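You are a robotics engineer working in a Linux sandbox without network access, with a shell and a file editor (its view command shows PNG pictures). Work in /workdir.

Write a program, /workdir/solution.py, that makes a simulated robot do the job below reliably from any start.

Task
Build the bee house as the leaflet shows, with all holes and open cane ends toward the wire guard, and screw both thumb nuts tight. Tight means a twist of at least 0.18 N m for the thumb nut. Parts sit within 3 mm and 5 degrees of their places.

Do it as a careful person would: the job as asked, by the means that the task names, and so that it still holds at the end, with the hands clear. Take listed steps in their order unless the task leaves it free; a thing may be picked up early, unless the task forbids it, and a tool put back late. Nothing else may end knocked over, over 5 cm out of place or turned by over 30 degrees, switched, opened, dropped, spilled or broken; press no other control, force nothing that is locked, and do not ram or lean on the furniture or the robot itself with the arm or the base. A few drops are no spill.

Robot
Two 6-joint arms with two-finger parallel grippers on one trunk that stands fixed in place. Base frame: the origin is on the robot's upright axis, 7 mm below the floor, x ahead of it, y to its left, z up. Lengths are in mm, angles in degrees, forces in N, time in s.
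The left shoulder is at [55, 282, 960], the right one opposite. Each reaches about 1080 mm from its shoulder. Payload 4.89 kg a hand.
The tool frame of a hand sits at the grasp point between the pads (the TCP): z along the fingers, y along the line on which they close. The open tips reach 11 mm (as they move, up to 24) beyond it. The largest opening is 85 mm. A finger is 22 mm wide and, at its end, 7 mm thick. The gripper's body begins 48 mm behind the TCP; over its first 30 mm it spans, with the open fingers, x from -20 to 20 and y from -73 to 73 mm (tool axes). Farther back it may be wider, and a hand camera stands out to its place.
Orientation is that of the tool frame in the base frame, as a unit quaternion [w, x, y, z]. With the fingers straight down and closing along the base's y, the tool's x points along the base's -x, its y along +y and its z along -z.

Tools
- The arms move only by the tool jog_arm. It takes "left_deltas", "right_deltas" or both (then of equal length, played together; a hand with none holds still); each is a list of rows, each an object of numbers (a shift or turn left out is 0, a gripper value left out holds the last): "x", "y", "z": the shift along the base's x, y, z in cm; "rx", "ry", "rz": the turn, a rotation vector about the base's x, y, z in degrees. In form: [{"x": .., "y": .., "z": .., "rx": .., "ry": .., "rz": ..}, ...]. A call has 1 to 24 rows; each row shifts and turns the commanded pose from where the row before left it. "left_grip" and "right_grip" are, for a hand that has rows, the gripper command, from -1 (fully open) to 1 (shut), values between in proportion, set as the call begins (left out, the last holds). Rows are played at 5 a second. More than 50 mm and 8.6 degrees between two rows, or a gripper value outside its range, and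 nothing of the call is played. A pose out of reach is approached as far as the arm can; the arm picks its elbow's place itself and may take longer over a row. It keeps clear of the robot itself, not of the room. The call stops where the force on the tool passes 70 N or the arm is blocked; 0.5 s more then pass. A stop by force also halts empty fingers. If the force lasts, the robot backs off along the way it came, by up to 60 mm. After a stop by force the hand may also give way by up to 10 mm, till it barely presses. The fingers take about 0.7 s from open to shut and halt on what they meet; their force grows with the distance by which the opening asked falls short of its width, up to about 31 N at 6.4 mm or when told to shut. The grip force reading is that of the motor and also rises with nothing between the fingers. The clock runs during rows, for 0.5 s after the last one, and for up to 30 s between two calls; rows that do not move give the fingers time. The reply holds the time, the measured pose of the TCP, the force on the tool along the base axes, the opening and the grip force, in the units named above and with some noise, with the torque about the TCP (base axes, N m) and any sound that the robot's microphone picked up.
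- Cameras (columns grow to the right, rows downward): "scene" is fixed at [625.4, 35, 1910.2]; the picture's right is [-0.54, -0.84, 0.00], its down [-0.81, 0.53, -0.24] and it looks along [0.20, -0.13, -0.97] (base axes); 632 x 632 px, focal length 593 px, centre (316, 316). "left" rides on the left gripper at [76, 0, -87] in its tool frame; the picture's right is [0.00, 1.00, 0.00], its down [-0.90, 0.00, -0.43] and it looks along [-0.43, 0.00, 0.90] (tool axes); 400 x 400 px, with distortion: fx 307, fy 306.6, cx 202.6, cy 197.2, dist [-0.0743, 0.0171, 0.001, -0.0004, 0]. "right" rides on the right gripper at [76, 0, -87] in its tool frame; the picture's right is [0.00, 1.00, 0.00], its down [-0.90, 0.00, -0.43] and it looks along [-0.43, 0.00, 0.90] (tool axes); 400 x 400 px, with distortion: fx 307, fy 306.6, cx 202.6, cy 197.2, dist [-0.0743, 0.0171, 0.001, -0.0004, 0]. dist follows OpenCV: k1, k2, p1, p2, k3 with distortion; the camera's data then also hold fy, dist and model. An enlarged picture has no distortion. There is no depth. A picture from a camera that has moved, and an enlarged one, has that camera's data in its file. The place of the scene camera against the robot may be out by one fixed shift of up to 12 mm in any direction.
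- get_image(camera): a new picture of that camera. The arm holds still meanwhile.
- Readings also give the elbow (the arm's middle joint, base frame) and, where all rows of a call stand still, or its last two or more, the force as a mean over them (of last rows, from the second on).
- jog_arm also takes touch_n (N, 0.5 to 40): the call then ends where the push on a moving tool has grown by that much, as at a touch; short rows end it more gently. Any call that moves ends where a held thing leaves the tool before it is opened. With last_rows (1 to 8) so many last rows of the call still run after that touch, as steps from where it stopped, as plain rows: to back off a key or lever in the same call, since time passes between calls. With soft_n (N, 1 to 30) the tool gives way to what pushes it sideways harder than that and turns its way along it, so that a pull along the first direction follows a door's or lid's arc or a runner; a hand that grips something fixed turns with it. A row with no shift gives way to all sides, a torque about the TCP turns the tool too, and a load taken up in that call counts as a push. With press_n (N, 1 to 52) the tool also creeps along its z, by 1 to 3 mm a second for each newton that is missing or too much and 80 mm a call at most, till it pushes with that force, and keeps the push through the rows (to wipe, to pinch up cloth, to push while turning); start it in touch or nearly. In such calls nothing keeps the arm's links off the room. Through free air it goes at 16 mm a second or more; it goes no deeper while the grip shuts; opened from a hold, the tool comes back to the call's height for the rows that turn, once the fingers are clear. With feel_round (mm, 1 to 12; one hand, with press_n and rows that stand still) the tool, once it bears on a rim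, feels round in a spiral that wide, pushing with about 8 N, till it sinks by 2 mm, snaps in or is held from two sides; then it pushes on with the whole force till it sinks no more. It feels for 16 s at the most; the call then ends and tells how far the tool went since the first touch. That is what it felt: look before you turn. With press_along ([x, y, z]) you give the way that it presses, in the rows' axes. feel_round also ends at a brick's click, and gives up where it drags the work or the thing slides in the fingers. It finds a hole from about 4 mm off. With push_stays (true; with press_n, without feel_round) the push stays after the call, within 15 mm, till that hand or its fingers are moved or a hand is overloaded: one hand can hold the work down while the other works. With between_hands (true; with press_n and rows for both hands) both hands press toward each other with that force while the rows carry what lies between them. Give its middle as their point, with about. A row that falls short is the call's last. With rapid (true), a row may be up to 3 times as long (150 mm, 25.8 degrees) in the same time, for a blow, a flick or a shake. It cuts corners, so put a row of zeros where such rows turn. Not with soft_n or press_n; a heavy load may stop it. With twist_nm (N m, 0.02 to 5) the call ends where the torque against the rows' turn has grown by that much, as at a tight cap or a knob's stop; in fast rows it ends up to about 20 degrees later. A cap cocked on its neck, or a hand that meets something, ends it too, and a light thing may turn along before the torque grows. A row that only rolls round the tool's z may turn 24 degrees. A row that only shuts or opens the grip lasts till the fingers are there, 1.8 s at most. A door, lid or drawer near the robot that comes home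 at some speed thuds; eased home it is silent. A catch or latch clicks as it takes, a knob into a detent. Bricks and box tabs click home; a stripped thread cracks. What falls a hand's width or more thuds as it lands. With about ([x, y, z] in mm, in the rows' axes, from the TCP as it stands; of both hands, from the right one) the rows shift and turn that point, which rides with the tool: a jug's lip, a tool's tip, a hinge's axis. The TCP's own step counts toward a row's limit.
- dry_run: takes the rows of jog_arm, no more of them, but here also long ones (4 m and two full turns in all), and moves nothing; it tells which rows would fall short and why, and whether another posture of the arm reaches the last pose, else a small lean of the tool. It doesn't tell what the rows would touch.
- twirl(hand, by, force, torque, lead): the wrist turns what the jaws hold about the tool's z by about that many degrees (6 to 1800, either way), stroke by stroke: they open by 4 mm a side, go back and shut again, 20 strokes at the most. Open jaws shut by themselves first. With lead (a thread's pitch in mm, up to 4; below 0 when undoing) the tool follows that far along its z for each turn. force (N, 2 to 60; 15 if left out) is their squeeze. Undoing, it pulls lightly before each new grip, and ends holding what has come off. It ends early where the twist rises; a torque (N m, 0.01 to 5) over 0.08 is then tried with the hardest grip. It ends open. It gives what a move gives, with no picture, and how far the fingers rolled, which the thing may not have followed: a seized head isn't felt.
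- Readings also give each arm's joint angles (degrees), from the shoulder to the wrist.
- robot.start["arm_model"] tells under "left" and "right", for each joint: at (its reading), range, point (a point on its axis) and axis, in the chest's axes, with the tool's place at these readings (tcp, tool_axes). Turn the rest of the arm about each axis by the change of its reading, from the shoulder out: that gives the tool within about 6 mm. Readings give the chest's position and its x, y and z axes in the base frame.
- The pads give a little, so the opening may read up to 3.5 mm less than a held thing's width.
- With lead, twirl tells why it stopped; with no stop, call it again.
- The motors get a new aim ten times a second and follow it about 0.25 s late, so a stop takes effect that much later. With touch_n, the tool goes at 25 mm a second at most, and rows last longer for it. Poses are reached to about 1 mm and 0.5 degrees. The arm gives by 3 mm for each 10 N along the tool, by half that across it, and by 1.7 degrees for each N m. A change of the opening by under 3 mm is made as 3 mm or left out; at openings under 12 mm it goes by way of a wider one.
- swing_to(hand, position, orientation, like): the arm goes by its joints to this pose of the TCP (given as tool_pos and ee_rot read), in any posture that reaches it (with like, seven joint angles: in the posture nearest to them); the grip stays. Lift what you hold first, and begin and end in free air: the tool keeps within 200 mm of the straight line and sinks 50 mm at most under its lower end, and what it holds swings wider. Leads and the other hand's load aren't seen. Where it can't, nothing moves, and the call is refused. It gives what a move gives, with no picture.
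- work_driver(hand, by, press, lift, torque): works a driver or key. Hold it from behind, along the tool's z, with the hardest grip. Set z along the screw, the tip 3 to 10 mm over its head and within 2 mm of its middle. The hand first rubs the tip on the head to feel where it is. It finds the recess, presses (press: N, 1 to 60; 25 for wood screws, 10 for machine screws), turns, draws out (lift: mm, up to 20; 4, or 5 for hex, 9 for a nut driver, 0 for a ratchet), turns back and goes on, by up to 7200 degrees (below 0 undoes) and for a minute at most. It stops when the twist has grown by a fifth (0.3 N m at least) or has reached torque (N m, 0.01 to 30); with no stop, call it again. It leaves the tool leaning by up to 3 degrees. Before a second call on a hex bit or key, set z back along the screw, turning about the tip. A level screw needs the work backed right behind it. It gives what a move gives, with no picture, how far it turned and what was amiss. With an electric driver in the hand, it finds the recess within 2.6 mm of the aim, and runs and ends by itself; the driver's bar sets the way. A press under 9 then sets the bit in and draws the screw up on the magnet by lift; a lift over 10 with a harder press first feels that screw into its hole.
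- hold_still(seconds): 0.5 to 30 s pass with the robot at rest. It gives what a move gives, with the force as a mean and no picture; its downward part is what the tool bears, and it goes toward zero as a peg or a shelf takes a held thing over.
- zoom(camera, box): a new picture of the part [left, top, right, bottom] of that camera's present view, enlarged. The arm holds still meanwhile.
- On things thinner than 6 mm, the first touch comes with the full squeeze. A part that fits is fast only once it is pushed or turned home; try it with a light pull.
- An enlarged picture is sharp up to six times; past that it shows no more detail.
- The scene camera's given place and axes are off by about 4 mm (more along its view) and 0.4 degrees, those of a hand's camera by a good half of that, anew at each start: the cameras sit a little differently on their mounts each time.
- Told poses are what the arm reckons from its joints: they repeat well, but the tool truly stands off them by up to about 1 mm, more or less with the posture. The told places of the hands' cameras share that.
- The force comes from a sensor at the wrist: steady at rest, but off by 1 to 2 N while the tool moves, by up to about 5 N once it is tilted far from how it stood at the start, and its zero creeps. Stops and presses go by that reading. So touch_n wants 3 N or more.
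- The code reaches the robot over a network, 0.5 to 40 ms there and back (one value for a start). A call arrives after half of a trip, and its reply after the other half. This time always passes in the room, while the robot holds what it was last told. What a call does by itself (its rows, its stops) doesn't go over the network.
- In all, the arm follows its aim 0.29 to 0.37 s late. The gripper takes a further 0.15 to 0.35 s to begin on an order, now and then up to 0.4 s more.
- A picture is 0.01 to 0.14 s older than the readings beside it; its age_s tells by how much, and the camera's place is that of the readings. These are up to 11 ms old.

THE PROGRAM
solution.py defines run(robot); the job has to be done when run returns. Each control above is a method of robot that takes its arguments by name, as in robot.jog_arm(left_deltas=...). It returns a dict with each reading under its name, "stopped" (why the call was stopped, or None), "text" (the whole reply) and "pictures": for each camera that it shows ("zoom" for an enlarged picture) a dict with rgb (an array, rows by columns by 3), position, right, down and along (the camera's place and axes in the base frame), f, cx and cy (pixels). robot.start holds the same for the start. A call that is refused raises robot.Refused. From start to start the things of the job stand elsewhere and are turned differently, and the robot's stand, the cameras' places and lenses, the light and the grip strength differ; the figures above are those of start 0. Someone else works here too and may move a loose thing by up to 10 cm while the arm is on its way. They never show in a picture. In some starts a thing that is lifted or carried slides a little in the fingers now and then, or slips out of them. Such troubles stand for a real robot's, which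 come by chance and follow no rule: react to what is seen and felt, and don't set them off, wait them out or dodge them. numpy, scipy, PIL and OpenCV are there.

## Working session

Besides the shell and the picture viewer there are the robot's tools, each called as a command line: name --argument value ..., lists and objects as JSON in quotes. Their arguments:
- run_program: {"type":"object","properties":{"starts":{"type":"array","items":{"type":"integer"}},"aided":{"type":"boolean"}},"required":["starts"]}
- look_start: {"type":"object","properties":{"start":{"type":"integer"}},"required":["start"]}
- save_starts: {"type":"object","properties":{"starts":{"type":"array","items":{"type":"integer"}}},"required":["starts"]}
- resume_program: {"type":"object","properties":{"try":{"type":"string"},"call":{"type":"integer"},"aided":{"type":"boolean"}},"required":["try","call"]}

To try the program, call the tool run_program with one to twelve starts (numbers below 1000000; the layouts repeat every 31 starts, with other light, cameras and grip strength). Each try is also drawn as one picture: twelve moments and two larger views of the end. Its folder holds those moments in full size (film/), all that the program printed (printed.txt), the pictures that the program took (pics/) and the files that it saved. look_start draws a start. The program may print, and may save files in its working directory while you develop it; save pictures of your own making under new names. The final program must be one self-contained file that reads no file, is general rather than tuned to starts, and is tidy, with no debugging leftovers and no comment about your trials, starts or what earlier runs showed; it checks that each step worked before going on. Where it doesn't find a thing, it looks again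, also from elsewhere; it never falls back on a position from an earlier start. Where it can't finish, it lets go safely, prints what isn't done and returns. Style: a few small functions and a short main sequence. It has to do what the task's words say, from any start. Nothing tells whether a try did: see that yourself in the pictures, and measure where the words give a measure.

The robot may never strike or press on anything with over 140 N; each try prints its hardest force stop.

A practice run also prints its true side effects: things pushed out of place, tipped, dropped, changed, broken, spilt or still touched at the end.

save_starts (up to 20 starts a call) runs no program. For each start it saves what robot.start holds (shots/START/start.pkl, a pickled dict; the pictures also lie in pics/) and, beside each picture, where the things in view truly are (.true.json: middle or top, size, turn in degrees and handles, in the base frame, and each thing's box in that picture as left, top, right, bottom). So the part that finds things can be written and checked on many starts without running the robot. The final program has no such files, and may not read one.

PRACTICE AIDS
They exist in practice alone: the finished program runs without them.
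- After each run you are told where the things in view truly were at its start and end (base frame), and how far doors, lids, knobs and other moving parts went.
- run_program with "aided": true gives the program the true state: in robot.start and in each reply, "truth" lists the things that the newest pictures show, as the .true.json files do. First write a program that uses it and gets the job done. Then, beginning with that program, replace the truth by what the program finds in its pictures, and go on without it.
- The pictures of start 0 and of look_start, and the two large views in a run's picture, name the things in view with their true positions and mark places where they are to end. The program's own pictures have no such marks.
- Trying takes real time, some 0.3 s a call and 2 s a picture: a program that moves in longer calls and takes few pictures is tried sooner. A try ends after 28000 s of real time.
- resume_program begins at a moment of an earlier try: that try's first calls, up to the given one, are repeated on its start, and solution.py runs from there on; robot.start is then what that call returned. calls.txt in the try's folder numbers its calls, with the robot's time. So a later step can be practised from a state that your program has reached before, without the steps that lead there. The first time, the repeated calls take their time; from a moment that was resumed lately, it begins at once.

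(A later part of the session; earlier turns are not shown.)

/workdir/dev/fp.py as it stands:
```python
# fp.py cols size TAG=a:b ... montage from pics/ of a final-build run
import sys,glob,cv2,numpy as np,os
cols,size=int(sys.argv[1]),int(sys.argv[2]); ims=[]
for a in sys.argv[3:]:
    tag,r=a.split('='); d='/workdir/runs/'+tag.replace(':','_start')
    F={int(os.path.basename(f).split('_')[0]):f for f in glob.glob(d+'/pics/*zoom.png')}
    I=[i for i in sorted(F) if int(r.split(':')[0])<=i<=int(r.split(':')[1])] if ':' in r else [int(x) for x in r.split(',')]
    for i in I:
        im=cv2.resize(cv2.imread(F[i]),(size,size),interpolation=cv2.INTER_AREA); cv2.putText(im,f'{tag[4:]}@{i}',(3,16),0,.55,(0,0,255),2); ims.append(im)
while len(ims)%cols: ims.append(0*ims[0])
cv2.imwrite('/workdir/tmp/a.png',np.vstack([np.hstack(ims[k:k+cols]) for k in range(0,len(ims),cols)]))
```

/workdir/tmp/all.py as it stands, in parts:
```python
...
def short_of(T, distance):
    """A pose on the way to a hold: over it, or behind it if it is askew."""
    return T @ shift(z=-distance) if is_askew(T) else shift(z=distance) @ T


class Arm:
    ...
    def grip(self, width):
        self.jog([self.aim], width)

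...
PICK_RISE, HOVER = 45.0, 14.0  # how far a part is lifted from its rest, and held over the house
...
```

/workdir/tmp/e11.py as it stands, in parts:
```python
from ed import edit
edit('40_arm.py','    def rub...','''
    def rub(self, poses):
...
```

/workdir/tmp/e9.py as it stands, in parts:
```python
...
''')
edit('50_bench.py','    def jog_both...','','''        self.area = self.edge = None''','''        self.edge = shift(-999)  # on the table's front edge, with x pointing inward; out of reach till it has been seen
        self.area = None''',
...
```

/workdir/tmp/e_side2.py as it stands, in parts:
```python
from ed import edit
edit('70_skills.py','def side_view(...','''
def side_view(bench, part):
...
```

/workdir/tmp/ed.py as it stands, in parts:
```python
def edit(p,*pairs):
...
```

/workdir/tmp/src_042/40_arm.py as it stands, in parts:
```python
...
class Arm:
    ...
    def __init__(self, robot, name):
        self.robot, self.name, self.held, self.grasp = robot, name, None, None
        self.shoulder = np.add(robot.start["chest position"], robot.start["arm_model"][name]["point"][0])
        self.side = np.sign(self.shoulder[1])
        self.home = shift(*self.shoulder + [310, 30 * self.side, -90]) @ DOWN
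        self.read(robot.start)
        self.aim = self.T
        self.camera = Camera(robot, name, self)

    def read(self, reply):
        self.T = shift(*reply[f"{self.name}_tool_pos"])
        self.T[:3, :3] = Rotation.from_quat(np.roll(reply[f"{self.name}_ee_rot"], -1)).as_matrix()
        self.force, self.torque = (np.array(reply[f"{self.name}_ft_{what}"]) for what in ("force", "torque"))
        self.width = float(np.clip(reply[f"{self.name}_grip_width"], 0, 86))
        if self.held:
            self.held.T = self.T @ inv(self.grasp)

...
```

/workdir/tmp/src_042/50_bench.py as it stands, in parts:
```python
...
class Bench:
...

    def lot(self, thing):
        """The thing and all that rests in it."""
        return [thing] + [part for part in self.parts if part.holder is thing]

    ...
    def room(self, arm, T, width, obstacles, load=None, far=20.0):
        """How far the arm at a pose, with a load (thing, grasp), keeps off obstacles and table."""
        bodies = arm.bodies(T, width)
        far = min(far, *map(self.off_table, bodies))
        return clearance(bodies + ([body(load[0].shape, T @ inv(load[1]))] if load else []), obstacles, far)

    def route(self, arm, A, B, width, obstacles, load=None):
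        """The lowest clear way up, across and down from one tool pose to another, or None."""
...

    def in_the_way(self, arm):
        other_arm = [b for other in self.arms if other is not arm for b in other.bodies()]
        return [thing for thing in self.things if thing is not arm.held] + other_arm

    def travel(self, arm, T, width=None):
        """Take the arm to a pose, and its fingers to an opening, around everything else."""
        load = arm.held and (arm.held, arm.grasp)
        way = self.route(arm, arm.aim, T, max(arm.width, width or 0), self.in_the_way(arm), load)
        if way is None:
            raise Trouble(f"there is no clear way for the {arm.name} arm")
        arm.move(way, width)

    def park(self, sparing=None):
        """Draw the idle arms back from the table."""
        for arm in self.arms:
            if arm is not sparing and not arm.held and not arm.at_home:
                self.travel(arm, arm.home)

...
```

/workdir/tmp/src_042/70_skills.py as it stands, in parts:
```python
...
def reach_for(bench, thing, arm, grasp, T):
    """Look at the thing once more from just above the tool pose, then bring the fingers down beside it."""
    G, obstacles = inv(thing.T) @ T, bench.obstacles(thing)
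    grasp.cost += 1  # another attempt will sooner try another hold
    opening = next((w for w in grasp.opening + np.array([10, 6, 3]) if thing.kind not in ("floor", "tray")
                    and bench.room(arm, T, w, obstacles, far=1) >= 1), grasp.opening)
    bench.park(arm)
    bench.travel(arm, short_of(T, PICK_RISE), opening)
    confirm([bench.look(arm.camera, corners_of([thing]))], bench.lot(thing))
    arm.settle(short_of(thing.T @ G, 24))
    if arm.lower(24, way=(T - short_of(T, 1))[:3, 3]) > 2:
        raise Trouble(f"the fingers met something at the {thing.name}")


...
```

```bash
cd /workdir/dev; export OMP_NUM_THREADS=1 OPENBLAS_NUM_THREADS=1; (python dry.py "[(k,740,0,0,0) for k in range(31)]" > ../tmp/dry_base.txt 2>&1 &) ; sleep 5; cd ../tmp; python - <<'E'
from ed import edit
edit('50_bench.py', '''        """How far the arm at a pose, with a load (thing, grasp), keeps off obstacles and table."""
        bodies = arm.bodies(T, width)
''', '''        """How far the arm at a pose, with a load (thing, grasp), keeps off obstacles, table and the parked arm."""
        bodies, obstacles = arm.bodies(T, width), obstacles + self.other(arm).parked
''',
'''    def in_the_way(self, arm):
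        other_arm = [b for other in self.arms if other is not arm for b in other.bodies()]
        return [thing for thing in self.things if thing is not arm.held] + other_arm

''','',
'''        load = arm.held and (arm.held, arm.grasp)
        way = self.route(arm, arm.aim, T, max(arm.width, width or 0), self.in_the_way(arm), load)
''','''        obstacles = [thing for thing in self.things if thing is not arm.held] + self.other(arm).bodies()
        way = self.route(arm, arm.aim, T, max(arm.width, width or 0), obstacles, arm.held and (arm.held, arm.grasp))
''',
'''    def lot(self, thing):
''','''    def other(self, arm):
        return self.arms[arm is self.arms[0]]

    def lot(self, thing):
''')
edit('40_arm.py','''        self.read(robot.start)
        self.aim = self.T
''','''        self.parked = self.bodies(self.home, 85)
        self.read(robot.start)
        self.aim = self.T
''')
E
cd ..; grep -n "in_the_way" src/* dev/*.py; cd dev; python dry.py "[(4,741,0,0,0)]" v
```

```text
floor [-22.   0.   0.   0.   0.   0.] 84.16413284140995
direct green tray right 2.3 [ 91.   -29.39  48.62  18.82 -18.82  88.56]
direct drilled block right 2.1 [ -0.   -23.98  34.46  18.82 -18.82  88.56]
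direct drilled block right 1.3 [ -0.   -22.03  33.62   9.42  -9.42  89.64]
direct yellow tray left 1.6 [-91.   -17.39  36.62  18.82 -18.82  88.56]
direct thick cane left 1.9 [ -0.   -23.45  20.01  18.82 -18.82  88.56]
direct thick cane right 1.3 [ -0.    -5.45  20.01  18.82 -18.82  88.56]
direct thick cane right 1.2 [ -0.    -5.45  20.01  18.82 -18.82  88.56]
direct thick cane right 2.6 [ -0.   -20.79  19.4    9.42   9.42 -89.64]
direct blue tray right 1.6 [ 91.   -17.39  36.62  18.82 -18.82  88.56]
direct thin cane left 1.9 [ -0.   -23.48  21.97  18.82 -18.82  88.56]
direct thin cane left 1.4 [ -0.    -5.48  21.97  18.82 -18.82  88.56]
direct thin cane right 1.3 [ -0.    -5.48  21.97  18.82 -18.82  88.56]
direct thin cane right 1.2 [-0.   -2.8  21.36  9.42 -9.42 89.64]
direct thin cane right 2.7 [ -0.   -20.8   21.36   9.42   9.42 -89.64]
relay wire guard ['left', 'right'] 1.3 [ 740.  150.  741.   -0.   -0. -174.]
direct wire guard right 1.2 [  2.8   -0.   118.63  18.82  -0.   179.01]
relay back panel ['left', 'right'] 4.7 [ 740.  150.  741.   -0.   -0. -174.]
direct back panel right 4.5 [ 10.02  -0.   116.95  73.21  -0.   164.44]
hook 80.0 2.3303372099148785 [ -0.    29.95  51.04  23.51 -23.51  87.75]
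direct roof right 2.6 [  5.18  -0.    55.66  37.42  -0.   176.07]
direct thumb nut right 2.4 [  5.37  -5.37  29.31  42.09 -17.43 129.54]
direct thumb nut right 0.5 [  1.34  -2.32  29.17  12.56  -7.25 119.49]
turning left 2.158036817813786 [ -0.    -5.25  29.82  18.82 -18.82  88.56]
turning right 0.6383079996095091 [  1.9   -1.9   29.17  14.13  -5.85 134.39]
(4, 741, 0, 0, 0) ok floor [-22.   0.   0.] near 30  ['relay wire guard', 'relay back panel', 'hook 80.0'] 45s
```

```bash
cd /workdir/dev; export OMP_NUM_THREADS=1 OPENBLAS_NUM_THREADS=1; grep -l "relay wire guard" ../runs/*/out.txt | tr '\n' ' '; (python dry.py "[(k,740,0,0,0) for k in range(31)]" > ../tmp/dry_fix.txt 2>&1 &); cd ..; python dev/flayers.py 042 271 273 274 275 276 277
```

```text
../runs/023_start82/out.txt ../runs/026_start204/out.txt ../runs/026_start206/out.txt ../runs/026_start209/out.txt ../runs/026_start211/out.txt /workdir/runs/042_start271 10 [140, 160, 227, 250, 272, 299, 340, 363, 384, 406]
```

View /workdir/tmp/a.png

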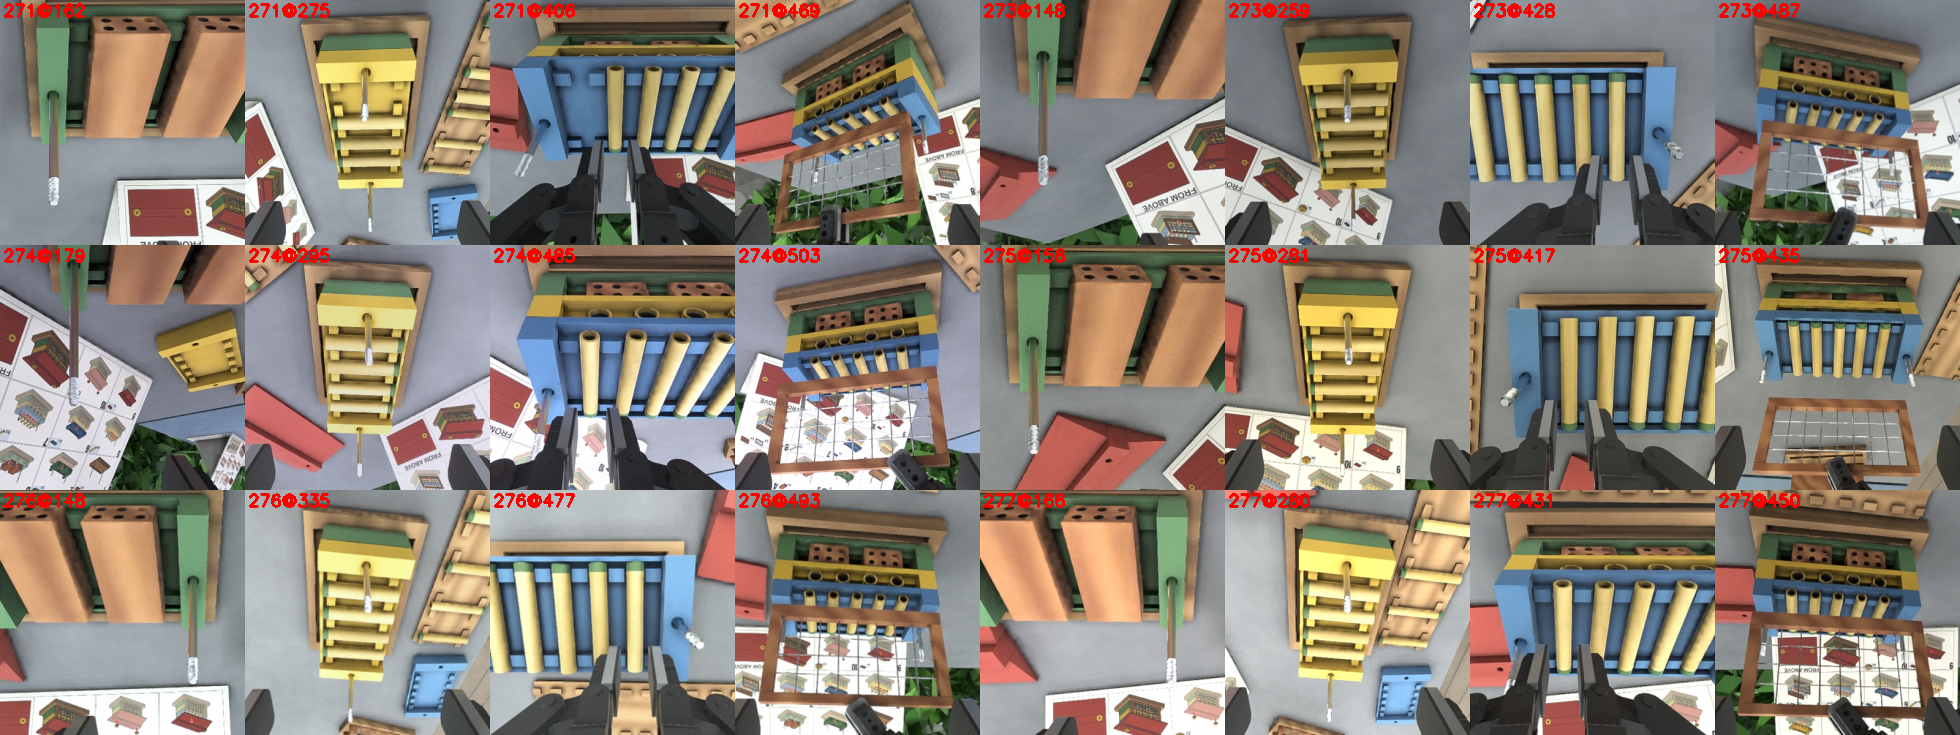

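```bash
cd /workdir; python dev/flayers.py 042 278 279 280 281 282; cat tmp/dry_base.txt; echo; cat tmp/dry_fix.txt
```

```text
(0, 740, 0, 0, 0) ok floor [-11. -22.  24.] near 30  ['relay yellow tray', 'relay thin cane'] 38s
```

View /workdir/tmp/a.png

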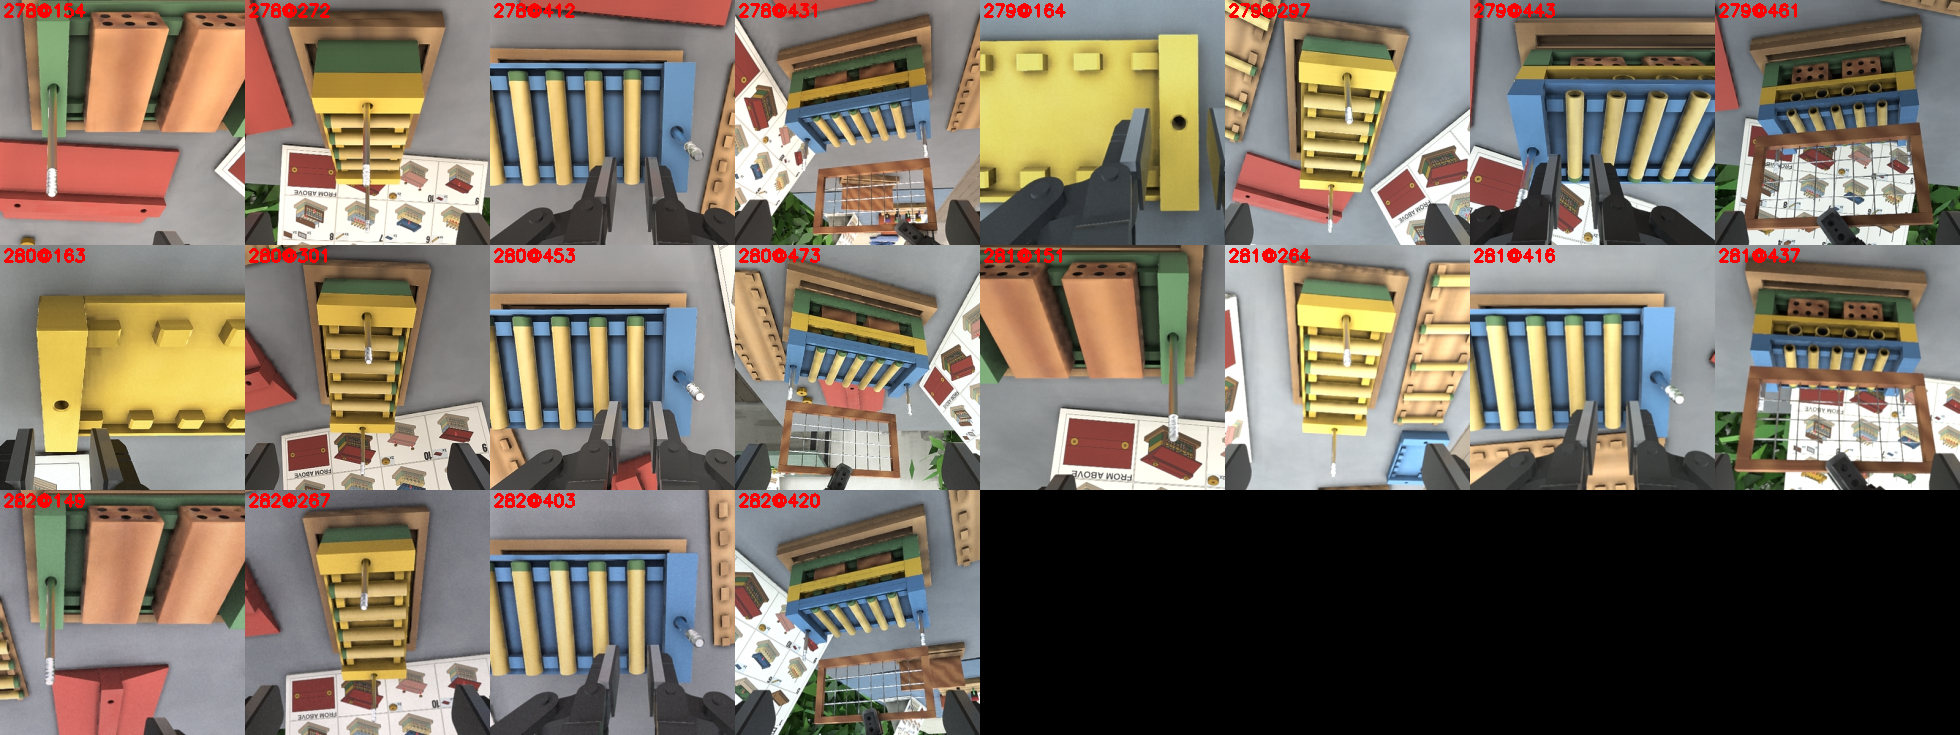

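```bash
cd /workdir; ls runs/042_start271/pics | tr '\n' ' ' | tail -c 900; echo; sed -n 560,680p runs/042_start271/calls.txt | awk '{printf "%s:%s:%s ",$1,$2,substr($4,1,1)}'; python dev/fp.py 7 270 042:271=590:680
```

```text
zoom.png 563_zoom.json 563_zoom.png 566_zoom.json 566_zoom.png 568_zoom.json 568_zoom.png 575_zoom.json 575_zoom.png 581_zoom.json 581_zoom.png 582_zoom.json 582_zoom.png 584_zoom.json 584_zoom.png 591_zoom.json 591_zoom.png 592_zoom.json 592_zoom.png 596_zoom.json 596_zoom.png 597_zoom.json 597_zoom.png 602_zoom.json 602_zoom.png 603_zoom.json 603_zoom.png 606_zoom.json 606_zoom.png 616_zoom.json 616_zoom.png 619_zoom.json 619_zoom.png 621_zoom.json 621_zoom.png 623_zoom.json 623_zoom.png 627_zoom.json 627_zoom.png 629_zoom.json 629_zoom.png 633_zoom.json 633_zoom.png 635_zoom.json 635_zoom.png 640_zoom.json 640_zoom.png 642_zoom.json 642_zoom.png 645_zoom.json 645_zoom.png 655_zoom.json 655_zoom.png 656_zoom.json 656_zoom.png 661_zoom.json 661_zoom.png 662_zoom.json 662_zoom.png 664_zoom.json 664_zoom.png 808_zoom.json 808_zoom.png 951_zoom.json 951_zoom.png 971_zoom.json 971_zoom.png 
560:1349.6:j 561:1352.6:j 562:1356.4:j 563:1356.4:z 564:1362.8:j 565:1364.0:j 566:1364.0:z 567:1373.8:j 568:1373.9:z 569:1379.7:j 570:1379.7:z 571:1387.3:j 572:1390.4:j 573:1396.0:j 574:1396.0:z 575:1401.9:j 576:1401.9:z 577:1405.6:j 578:1408.7:j 579:1413.5:j 580:1413.5:z 581:1419.3:j 582:1419.3:z 583:1423.2:j 584:1426.2:j 585:1431.0:j 586:1431.0:z 587:1436.9:j 588:1436.9:z 589:1445.3:j 590:1449.3:j 591:1449.3:z 592:1451.5:j 593:1452.7:j 594:1454.0:j 595:1455.3:j 596:1457.4:j 597:1459.3:j 598:1462.3:j 599:1467.8:j 600:1468.9:j 601:1468.9:z 602:1469.1:z 603:1471.5:j 604:1473.3:j 605:1474.6:j 606:1477.6:j 607:1477.7:z 608:1477.7:z 609:1482.5:j 610:1482.5:z 611:1484.7:j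 612:1486.8:j 613:1489.0:j 614:1491.2:j 615:1494.2:j 616:1495.7:j 617:1499.1:j 618:1500.6:j 619:1503.7:j 620:1504.9:j 621:1508.4:j 622:1509.6:j 623:1512.7:j 624:1513.9:j 625:1517.4:j 626:1518.9:j 627:1521.9:j 628:1523.2:j 629:1526.6:j 630:1528.3:j 631:1531.3:j 632:1532.6:j 633:1536.1:j 634:1537.5:j 635:1540.6:j 636:1541.8:j 637:1545.3:j 638:1546.8:j 639:1549.8:j 640:1551.1:j 641:1554.5:j 642:1555.8:j 643:1558.8:j 644:1560.1:j 645:1563.6:j 646:1564.8:j 647:1567.9:j 648:1569.1:j 649:1572.6:j 650:1574.1:j 651:1577.1:j 652:1578.6:j 653:1582.0:j 654:1583.5:j 655:1586.5:j 656:1587.8:j 657:1591.3:j 658:1592.5:j 659:1595.6:j 660:1596.6:j 661:1600.1:j 662:1601.6:j 663:1604.6:j 664:1605.9:j 665:1609.3:j 666:1610.8:j 667:1613.8:j 668:1615.1:j 669:1618.6:j 670:1619.8:j 671:1622.9:j 672:1624.5:j 673:1628.0:j 674:1629.5:j 675:1632.5:j 676:1633.8:j 677:1637.2:j 678:1638.5:j 679:1641.5:j 680:1642.8:j 
```

View /workdir/tmp/a.png

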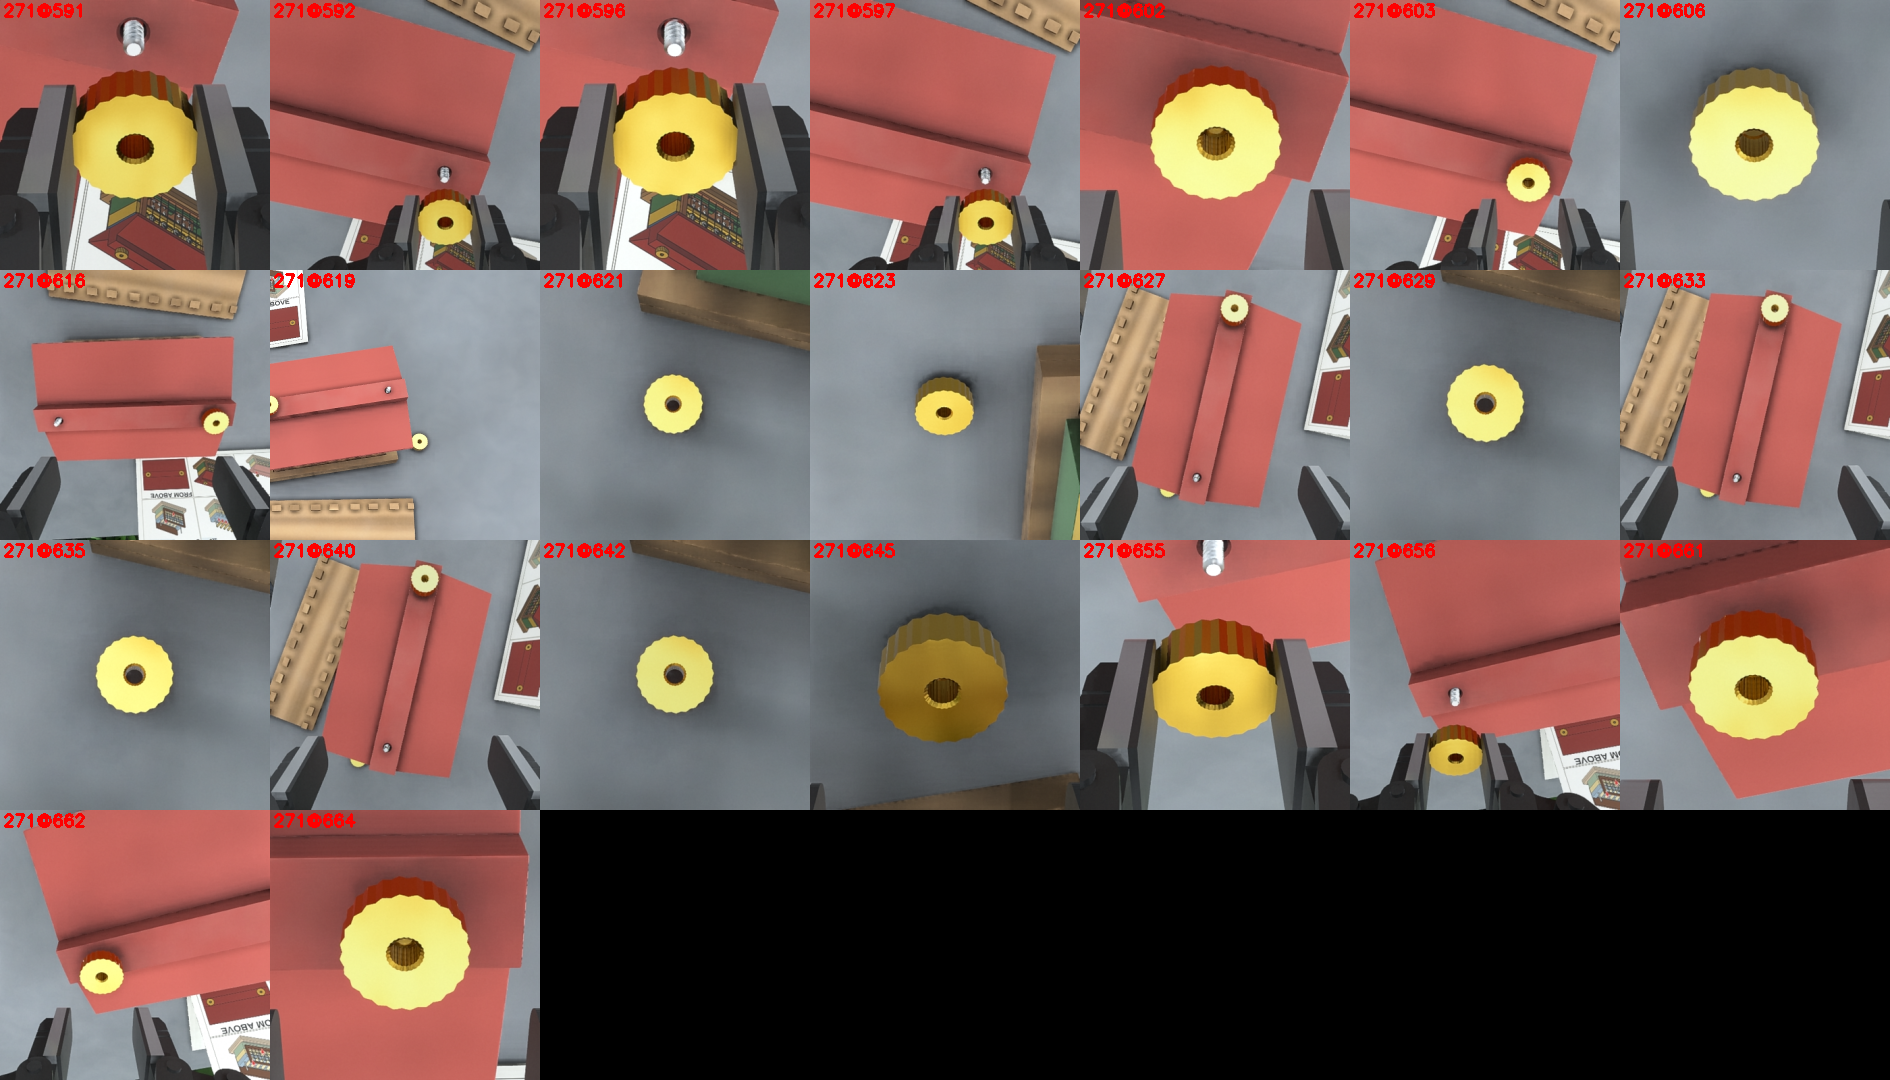

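```bash
cd /workdir/tmp; python - <<'E'
from ed import edit
edit('50_bench.py', '''        obstacles = [thing for thing in self.things if thing is not arm.held] + self.other(arm).bodies()
        way = self.route(arm, arm.aim, T, max(arm.width, width or 0), obstacles, arm.held and (arm.held, arm.grasp))
''', '''        if width and width < arm.width - 3:
            arm.grip(width)
        obstacles = [thing for thing in self.things if thing is not arm.held] + self.other(arm).bodies()
        way = self.route(arm, arm.aim, T, width or arm.width, obstacles, arm.held and (arm.held, arm.grasp))
''')
edit('70_skills.py','''    G, obstacles = inv(thing.T) @ T, bench.obstacles(thing)
''','''    G, ahead, obstacles = inv(thing.T) @ T, short_of(T, PICK_RISE), bench.obstacles(thing)
''','''                    and bench.room(arm, T, w, obstacles, far=1) >= 1), grasp.opening)
    bench.park(arm)
    bench.travel(arm, short_of(T, PICK_RISE), opening)
''','''                    and all(bench.room(arm, pose, w, obstacles, far=1) >= 1 for pose in (T, ahead))), grasp.opening)
    bench.park(arm)
    bench.travel(arm, ahead, opening)
''')
E
sleep 570; cat dry_base.txt; echo; cat dry_fix.txt
```

```text
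(0, 740, 0, 0, 0) ok floor [-11. -22.  24.] near 30  ['relay yellow tray', 'relay thin cane'] 38s
(1, 740, 0, 0, 0) ok floor [-22.  22. -24.] near 30  ['relay yellow tray', 'relay thin cane'] 37s
(2, 740, 0, 0, 0) ok floor [0. 0. 0.] near 30  ['relay back panel'] 37s
(3, 740, 0, 0, 0) ok floor [0. 0. 0.] near 30  [] 39s
(4, 740, 0, 0, 0) ok floor [-22.   0.   0.] near -36 wire guard ['relay back panel', 'hook 80.0'] 47s
(5, 740, 0, 0, 0) ok floor [-33.   0.  12.] near 30  ['relay thin cane'] 40s
(6, 740, 0, 0, 0) ok floor [0. 0. 0.] near 30  ['relay yellow tray', 'relay back panel'] 50s
(7, 740, 0, 0, 0) ok floor [-44.   0.   0.] near 30  [] 41s
(8, 740, 0, 0, 0) ok floor [0. 0. 0.] near 30  ['hook 50.0', 'relay roof'] 40s
(9, 740, 0, 0, 0) ok floor [0. 0. 0.] near 30  ['relay thick cane', 'hook 95.0', 'relay roof'] 36s
(10, 740, 0, 0, 0) ok floor [0. 0. 0.] near 30  ['relay drilled block', 'relay thick cane', 'relay thin cane', 'hook 35.0', 'relay roof'] 38s
(11, 740, 0, 0, 0) ok floor [0. 0. 0.] near 30  ['relay yellow tray', 'relay thin cane'] 36s
(12, 740, 0, 0, 0) ok floor [-33.  22.   0.] near 30  [] 39s
(13, 740, 0, 0, 0) ok floor [-33.   0. -12.] near 30  ['relay back panel'] 38s
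(14, 740, 0, 0, 0) ok floor [0. 0. 0.] near 30  ['relay yellow tray', 'relay thin cane'] 44s
(15, 740, 0, 0, 0) ok floor [-22.   0.   0.] near 30  ['relay drilled block', 'hook 75.0'] 36s

(0, 740, 0, 0, 0) ok floor [-11. -22.  24.] near 30  ['relay yellow tray', 'relay thin cane'] 39s
(1, 740, 0, 0, 0) ok floor [-22.  22. -24.] near 30  ['relay yellow tray', 'relay thin cane'] 38s
(2, 740, 0, 0, 0) ok floor [0. 0. 0.] near 30  ['relay back panel'] 38s
(3, 740, 0, 0, 0) ok floor [0. 0. 0.] near 30  [] 40s
(4, 740, 0, 0, 0) ok floor [-22.   0.   0.] near 30  ['relay wire guard', 'relay back panel', 'hook 80.0'] 50s
(5, 740, 0, 0, 0) ok floor [-33.   0.  12.] near 30  ['relay thin cane'] 39s
(6, 740, 0, 0, 0) ok floor [0. 0. 0.] near 30  ['relay yellow tray', 'relay back panel'] 50s
(7, 740, 0, 0, 0) ok floor [-44.   0.   0.] near 30  [] 41s
(8, 740, 0, 0, 0) ok floor [0. 0. 0.] near 30  ['hook 50.0', 'relay roof'] 39s
(9, 740, 0, 0, 0) ok floor [0. 0. 0.] near 30  ['relay thick cane', 'hook 95.0', 'relay roof'] 33s
(10, 740, 0, 0, 0) ok floor [0. 0. 0.] near 30  ['relay drilled block', 'relay thick cane', 'relay thin cane', 'hook 35.0', 'relay roof'] 39s
(11, 740, 0, 0, 0) ok floor [0. 0. 0.] near 30  ['relay yellow tray', 'relay thin cane'] 37s
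(12, 740, 0, 0, 0) ok floor [-33.  22.   0.] near 30  [] 39s
(13, 740, 0, 0, 0) ok floor [-33.   0. -12.] near 30  ['relay back panel'] 38s
(14, 740, 0, 0, 0) ok floor [0. 0. 0.] near 30  ['relay yellow tray', 'relay thin cane'] 43s
```

```bash
cd /workdir; grep -h "\] edge" runs/*/out.txt | head -20; sed -n 20,163p src/20_kit.py; sleep 500; tail -n +17 tmp/dry_base.txt; echo; tail -n +16 tmp/dry_fix.txt
```

```text
[4 744s] edge 0.5892839 [616.98 199.89 731.69   0.     0.    -5.  ] 609.9752549370702
[4 744s] edge 0.5964043 [616.98 200.32 731.69   0.     0.    -5.  ] 609.9752549370702
[32 844s] edge 0.595364 [615.98 190.61 731.69   0.     0.    -4.5 ] 609.9752549370702
[129 1114s] edge 0.59711605 [608.98 101.25 731.69   0.     0.    -4.5 ] 609.9752549370702
[496 1213s] edge 0.24616893 [460.49  44.29 743.57   0.     0.   -12.  ] 463.48894874846036
[1000 3939s] edge 0.5866731 [ 509.49 -321.93  743.57    0.      0.    -12.  ] 463.48894874846036
[473 1261s] edge 0.70076287 [594.45 -49.4    0.     0.     0.    -4.75] 37 0.09724219
[429 1038s] edge 0.5526291 [597.33 -70.7    0.     0.     0.    -6.75] 38 -0.030259311
[503 1266s] edge 0.5110589 [596.34 -70.58   0.     0.     0.    -6.75] 39 -0.05259109
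[528 1350s] edge 0.52303046 [596.34 -70.58   0.     0.     0.    -6.75] 39 -0.045894995
[445 1119s] edge 0.6767238 [564.82  74.36   0.     0.     0.     7.5 ] 26 -0.00088992715

def spots(colour, xs, ys, zs):
    return [(colour, point) for point in product(xs, ys, zs)]


class Thing:
    """A shape with spots of known colour on it, and its pose T.

    twins are the turns that leave it the same, doubles those that leave it nearly so,
    and rests are the poses in which it can lie on a table."""

    def __init__(self, name, kind, shape, coloured, twins=(), doubles=(), rests=()):
        self.name, self.kind, self.shape, self.T = name, kind, shape, NOWHERE
        self.colours = np.array([list(COLOURS).index(colour) for colour, _ in coloured], int)
        self.spots = np.array([point for _, point in coloured], float)
        self.twins, self.doubles = ([shift(*shape.middle) @ T @ shift(*-shape.middle) for T in (UPRIGHT, *turns)]
                                    for turns in (twins, doubles))
        self.rests = [self.grounded(T) for T in (UPRIGHT, *rests)]
        self.seat = self.holder = self.source = None

    def grounded(self, T):
        return shift(z=-placed(T, self.shape.corners)[:, 2].min()) @ T

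    @property
    def middle(self):
        return placed(self.T, self.shape.middle)


def corners_of(things):
    return np.vstack([placed(thing.T, thing.shape.corners) for thing in things])


def put(things, T):
    """Move things as one, so that the first comes to the pose T."""
    move = T @ inv(things[0].T)
    for thing in things:
        thing.T = move @ thing.T


def pegs(end, centres, gaps, top):
    starts, ends = np.r_[-end, centres + gaps / 2], np.r_[centres - gaps / 2, end]
    return [box(x0, x1, 31 * s, 41 * s, 0, top) for x0, x1 in zip(starts, ends) for s in SIDES]


def make_floor():
    slots = [box(-95.7, 95.7, s * SLOT_Y - 5.1, s * SLOT_Y + 5.1, FLOOR_TOP, 0)[:4] for s in SIDES]
    rods = [((s * ROD_X, 0, FLOOR_TOP - 5), (s * ROD_X, 0, ROD_TOP - 1), 3.0) for s in SIDES]
    shape = Shape([box(-115, 115, -75, 75, 0, FLOOR_TOP)], rods, slots)
    coloured = spots("wood", (-108, -70, -25, 25, 70, 108), (-69, -40, -14, 14, 40, 69), [FLOOR_TOP])
    return Thing("floor", "floor", shape, coloured, [TURNED])


def make_tray(colour, height, count, pitch, width, peg_top):
    nests = (np.arange(count) - (count - 1) / 2) * pitch
    solids = [box(-102, 102, -50, 50, 0, 8), box(-90, 90, 46.5, 50, 0, 17), *pegs(80, nests, width + 1.2, peg_top)]
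    solids += [box(80 * s, 102 * s, -50, 50, 0, height) for s in SIDES]
    shape = Shape(solids, marks=[ring((s * ROD_X, 0, height), 3.95) for s in SIDES])
    coloured = spots(colour, (-94, 94), (-43, -25, 25, 43), [height]) + spots(colour, (-50, 0, 50), (-15, 15), [8])
    tray = Thing(f"{colour} tray", "tray", shape, coloured, doubles=[TURNED])
    tray.nests = nests
    return tray


def make_block():
    holes = [ring((x, -45, z), 3.8, 1, 12) for x, z in product((-16, 0, 16), (9.5, 24.5))]
    coloured = spots("wood", (-20, 0, 20), (-39, -13, 13, 39), (0, 34))
    coloured += spots("wood", (-26, 26), (-35, 0, 35), (12, 22))
    coloured += spots("dark", (-16, 0, 16), [-45], (9.5, 24.5)) + spots("wood", (-16, 0, 16), [45], (9.5, 24.5))
    shape = Shape([box(-26, 26, -45, 45, 0, 34)], marks=holes)
    return Thing("drilled block", "block", shape, coloured, [FLIPPED], [TURNED], [turn(y=90), TIPPED, TIPPED @ TURNED])


def make_cane(name, radius):
    bore = ring((0, -45, 0), radius - 2, 1)[np.r_[1:10, 8:1:-1]]
    shape = Shape(cylinders=[((0, -45, 0), (0, 39, 0), radius), ((0, 39, 0), (0, 45, 0), radius)], marks=[bore])
    bands = [("cane", y) for y in (-41, -20, 0, 18, 35)] + [("green", 42)]
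    coloured = [(colour, point) for colour, y in bands for point in ring((0, y, 0), radius, 1, 12)]
    return Thing(name, "cane", shape, coloured, doubles=[TURNED, shift(y=-6) @ TURNED])


def make_panel(name, open_frame):
    solids, wires, twins = [box(-PANEL_END, PANEL_END, -4.5, 4.5, 0, PANEL_TOP)], [], [TURNED]
    coloured = spots("wood", (-85, -45, 0, 45, 85), [0], (0, PANEL_TOP))
    coloured += spots("wood", (-89, 89), (-4.5, 4.5), (30, 55, 80))
    coloured += spots("wood", (-60, 0, 60), (-4.5, 4.5), (13, 105))
    if open_frame:
        solids = [box(-PANEL_END, PANEL_END, -4.5, 4.5, *z) for z in ((0, 16), (100.4, PANEL_TOP))]
        solids += [box(83 * s, PANEL_END * s, -4.5, 4.5, 0, PANEL_TOP) for s in SIDES]
        wires = [np.array([(-80, 0, z), (80, 0, z)]) for z in (37.5, 58.5, 79.5)]
    else:
        twins += [FLIPPED, FLIPPED @ TURNED]
    return Thing(name, "panel", Shape(solids, marks=wires), coloured, twins, [FLIPPED] * open_frame, [TIPPED])


def make_roof():
    solids = [prism([(-85, 0), (85, 0), (85, 7), (15, 28), (-15, 28), (-85, 7)], 0, -120, 120),
              box(-120, 120, -15, 15, 0, ROOF_TOP)]
    shape = Shape(solids, marks=[ring((s * ROD_X, 0, ROOF_TOP), 3.9) for s in SIDES])
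    xs = (-112, -60, 0, 60, 112)
    coloured = spots("red", xs, (-78, 78), (0, 9.2)) + spots("red", xs, [0], (0, ROOF_TOP))
    return Thing("roof", "roof", shape, coloured, [TURNED])


def make_nut():
    shape = Shape(cylinders=[((0, 0, 5.3), (0, 0, NUT_TOP), 13.85), ((0, 0, 0), (0, 0, 5.3), 7.5)],
                  marks=[ring((0, 0, z), 4.0) for z in (0, NUT_TOP)])
    coloured = [("brass", point) for z in (5.3, NUT_TOP) for point in ring((0, 0, z), 10, 2, 8)]
    twins = [turn(z=yaw) for yaw in range(30, 360, 30)]
    return Thing("thumb nut", "nut", shape, coloured, twins, [FLIPPED], [TIPPED, FLIPPED])


def make_rack():
    nests = np.arange(-4, 5) * RACK_PITCH
    solids = [box(-151, 151, -50, 50, 0, 6), *pegs(152, nests, 19.5, 11)]
    coloured = spots("wood", np.linspace(-145, 145, 11), (-44, 44), [6]) + spots("cane", nests, (-25, 25), [15])
    return Thing("cane rack", "holder", Shape(solids), coloured, doubles=[TURNED])


def make_stand():
    coloured = spots("wood", (-100, -50, 0, 50, 100), (-35, 35), [20]) + spots("wood", (-80, 0, 80), (-22, 22), [114])
    return Thing("panel stand", "holder", Shape([box(-105, 105, -40, 40, 0, 20)]), coloured, doubles=[TURNED])


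def make_leaflet():
    sheet = [("paper", (0.5 * s, y, 0.866 * s)) for y, s in product((-204, -100, 0, 100, 204), (5, 100, 200, 294))]
    return Thing("leaflet", "holder", Shape([prism([(0, 0), (150, 260), (150, 0)], 1, -210, 210)]), sheet)


def make_parts():
    """The parts in the leaflet's order, each with its seat on the floor."""
    layers = [(make_tray("green", 44, 2, 72, 52, 17), [make_block() for _ in range(2)]),
              (make_tray("yellow", 30, 4, 35, 18, 15.5), [make_cane("thick cane", 9.0) for _ in range(4)]),
              (make_tray("blue", 25, 5, 29, 13, 14.5), [make_cane("thin cane", 6.5) for _ in range(5)])]
    seats, height = [], FLOOR_TOP
    for tray, fillers in layers:
        seats.append((tray, shift(z=height)))
        seats += [(filler, shift(x, 0, height + 8 - filler.shape.low[2])) for filler, x in zip(fillers, tray.nests)]
        height += tray.shape.high[2]
    seats += [(make_panel("wire guard", True), shift(0, -SLOT_Y, SLOT_BOTTOM)),
              (make_panel("back panel", False), shift(0, SLOT_Y, SLOT_BOTTOM)), (make_roof(), shift(z=height))]
    seats += [(make_nut(), shift(s * ROD_X, 0, height + ROOF_TOP)) for s in SIDES]
    for part, seat in seats:
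        part.seat = seat
    return [part for part, _ in seats]
(16, 740, 0, 0, 0) ok floor [0. 0. 0.] near 30  ['relay wire guard', 'relay back panel'] 44s
(17, 740, 0, 0, 0) ok floor [-33.   0.  12.] near 30  ['relay drilled block', 'relay thumb nut'] 38s
(18, 740, 0, 0, 0) ok floor [0. 0. 0.] near 30  ['relay back panel'] 47s
(19, 740, 0, 0, 0) ok floor [0. 0. 0.] near 30  ['relay back panel'] 40s
(20, 740, 0, 0, 0) ok floor [0. 0. 0.] near 30  ['relay wire guard', 'relay back panel'] 59s
(21, 740, 0, 0, 0) ok floor [0. 0. 0.] near 30  ['relay thin cane'] 54s
(22, 740, 0, 0, 0) ok floor [0. 0. 0.] near 30  ['relay back panel'] 38s
(23, 740, 0, 0, 0) ok floor [-44.   0. -24.] near 30  ['relay wire guard', 'relay back panel'] 45s
(24, 740, 0, 0, 0) ok floor [0. 0. 0.] near 30  ['relay back panel'] 44s
(25, 740, 0, 0, 0) ok floor [0. 0. 0.] near 30  ['relay wire guard', 'relay back panel'] 51s
(26, 740, 0, 0, 0) ok floor [-11.   0.  12.] near 30  ['relay thin cane'] 47s

(15, 740, 0, 0, 0) ok floor [-22.   0.   0.] near 30  ['relay drilled block', 'hook 75.0'] 37s
(16, 740, 0, 0, 0) ok floor [0. 0. 0.] near 30  ['relay wire guard', 'relay back panel'] 45s
(17, 740, 0, 0, 0) ok floor [-33.   0.  12.] near 30  ['relay drilled block', 'relay thumb nut'] 42s
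(18, 740, 0, 0, 0) ok floor [0. 0. 0.] near 30  ['relay back panel'] 49s
(19, 740, 0, 0, 0) ok floor [0. 0. 0.] near 30  ['relay back panel'] 42s
(20, 740, 0, 0, 0) ok floor [0. 0. 0.] near 30  ['relay wire guard', 'relay back panel'] 57s
(21, 740, 0, 0, 0) ok floor [0. 0. 0.] near 30  ['relay thin cane'] 54s
(22, 740, 0, 0, 0) ok floor [0. 0. 0.] near 30  ['relay back panel'] 41s
(23, 740, 0, 0, 0) ok floor [-44.   0. -24.] near 30  ['relay wire guard', 'relay back panel'] 47s
(24, 740, 0, 0, 0) ok floor [0. 0. 0.] near 30  ['relay back panel'] 45s
(25, 740, 0, 0, 0) ok floor [0. 0. 0.] near 30  ['relay wire guard', 'relay back panel'] 53s
```

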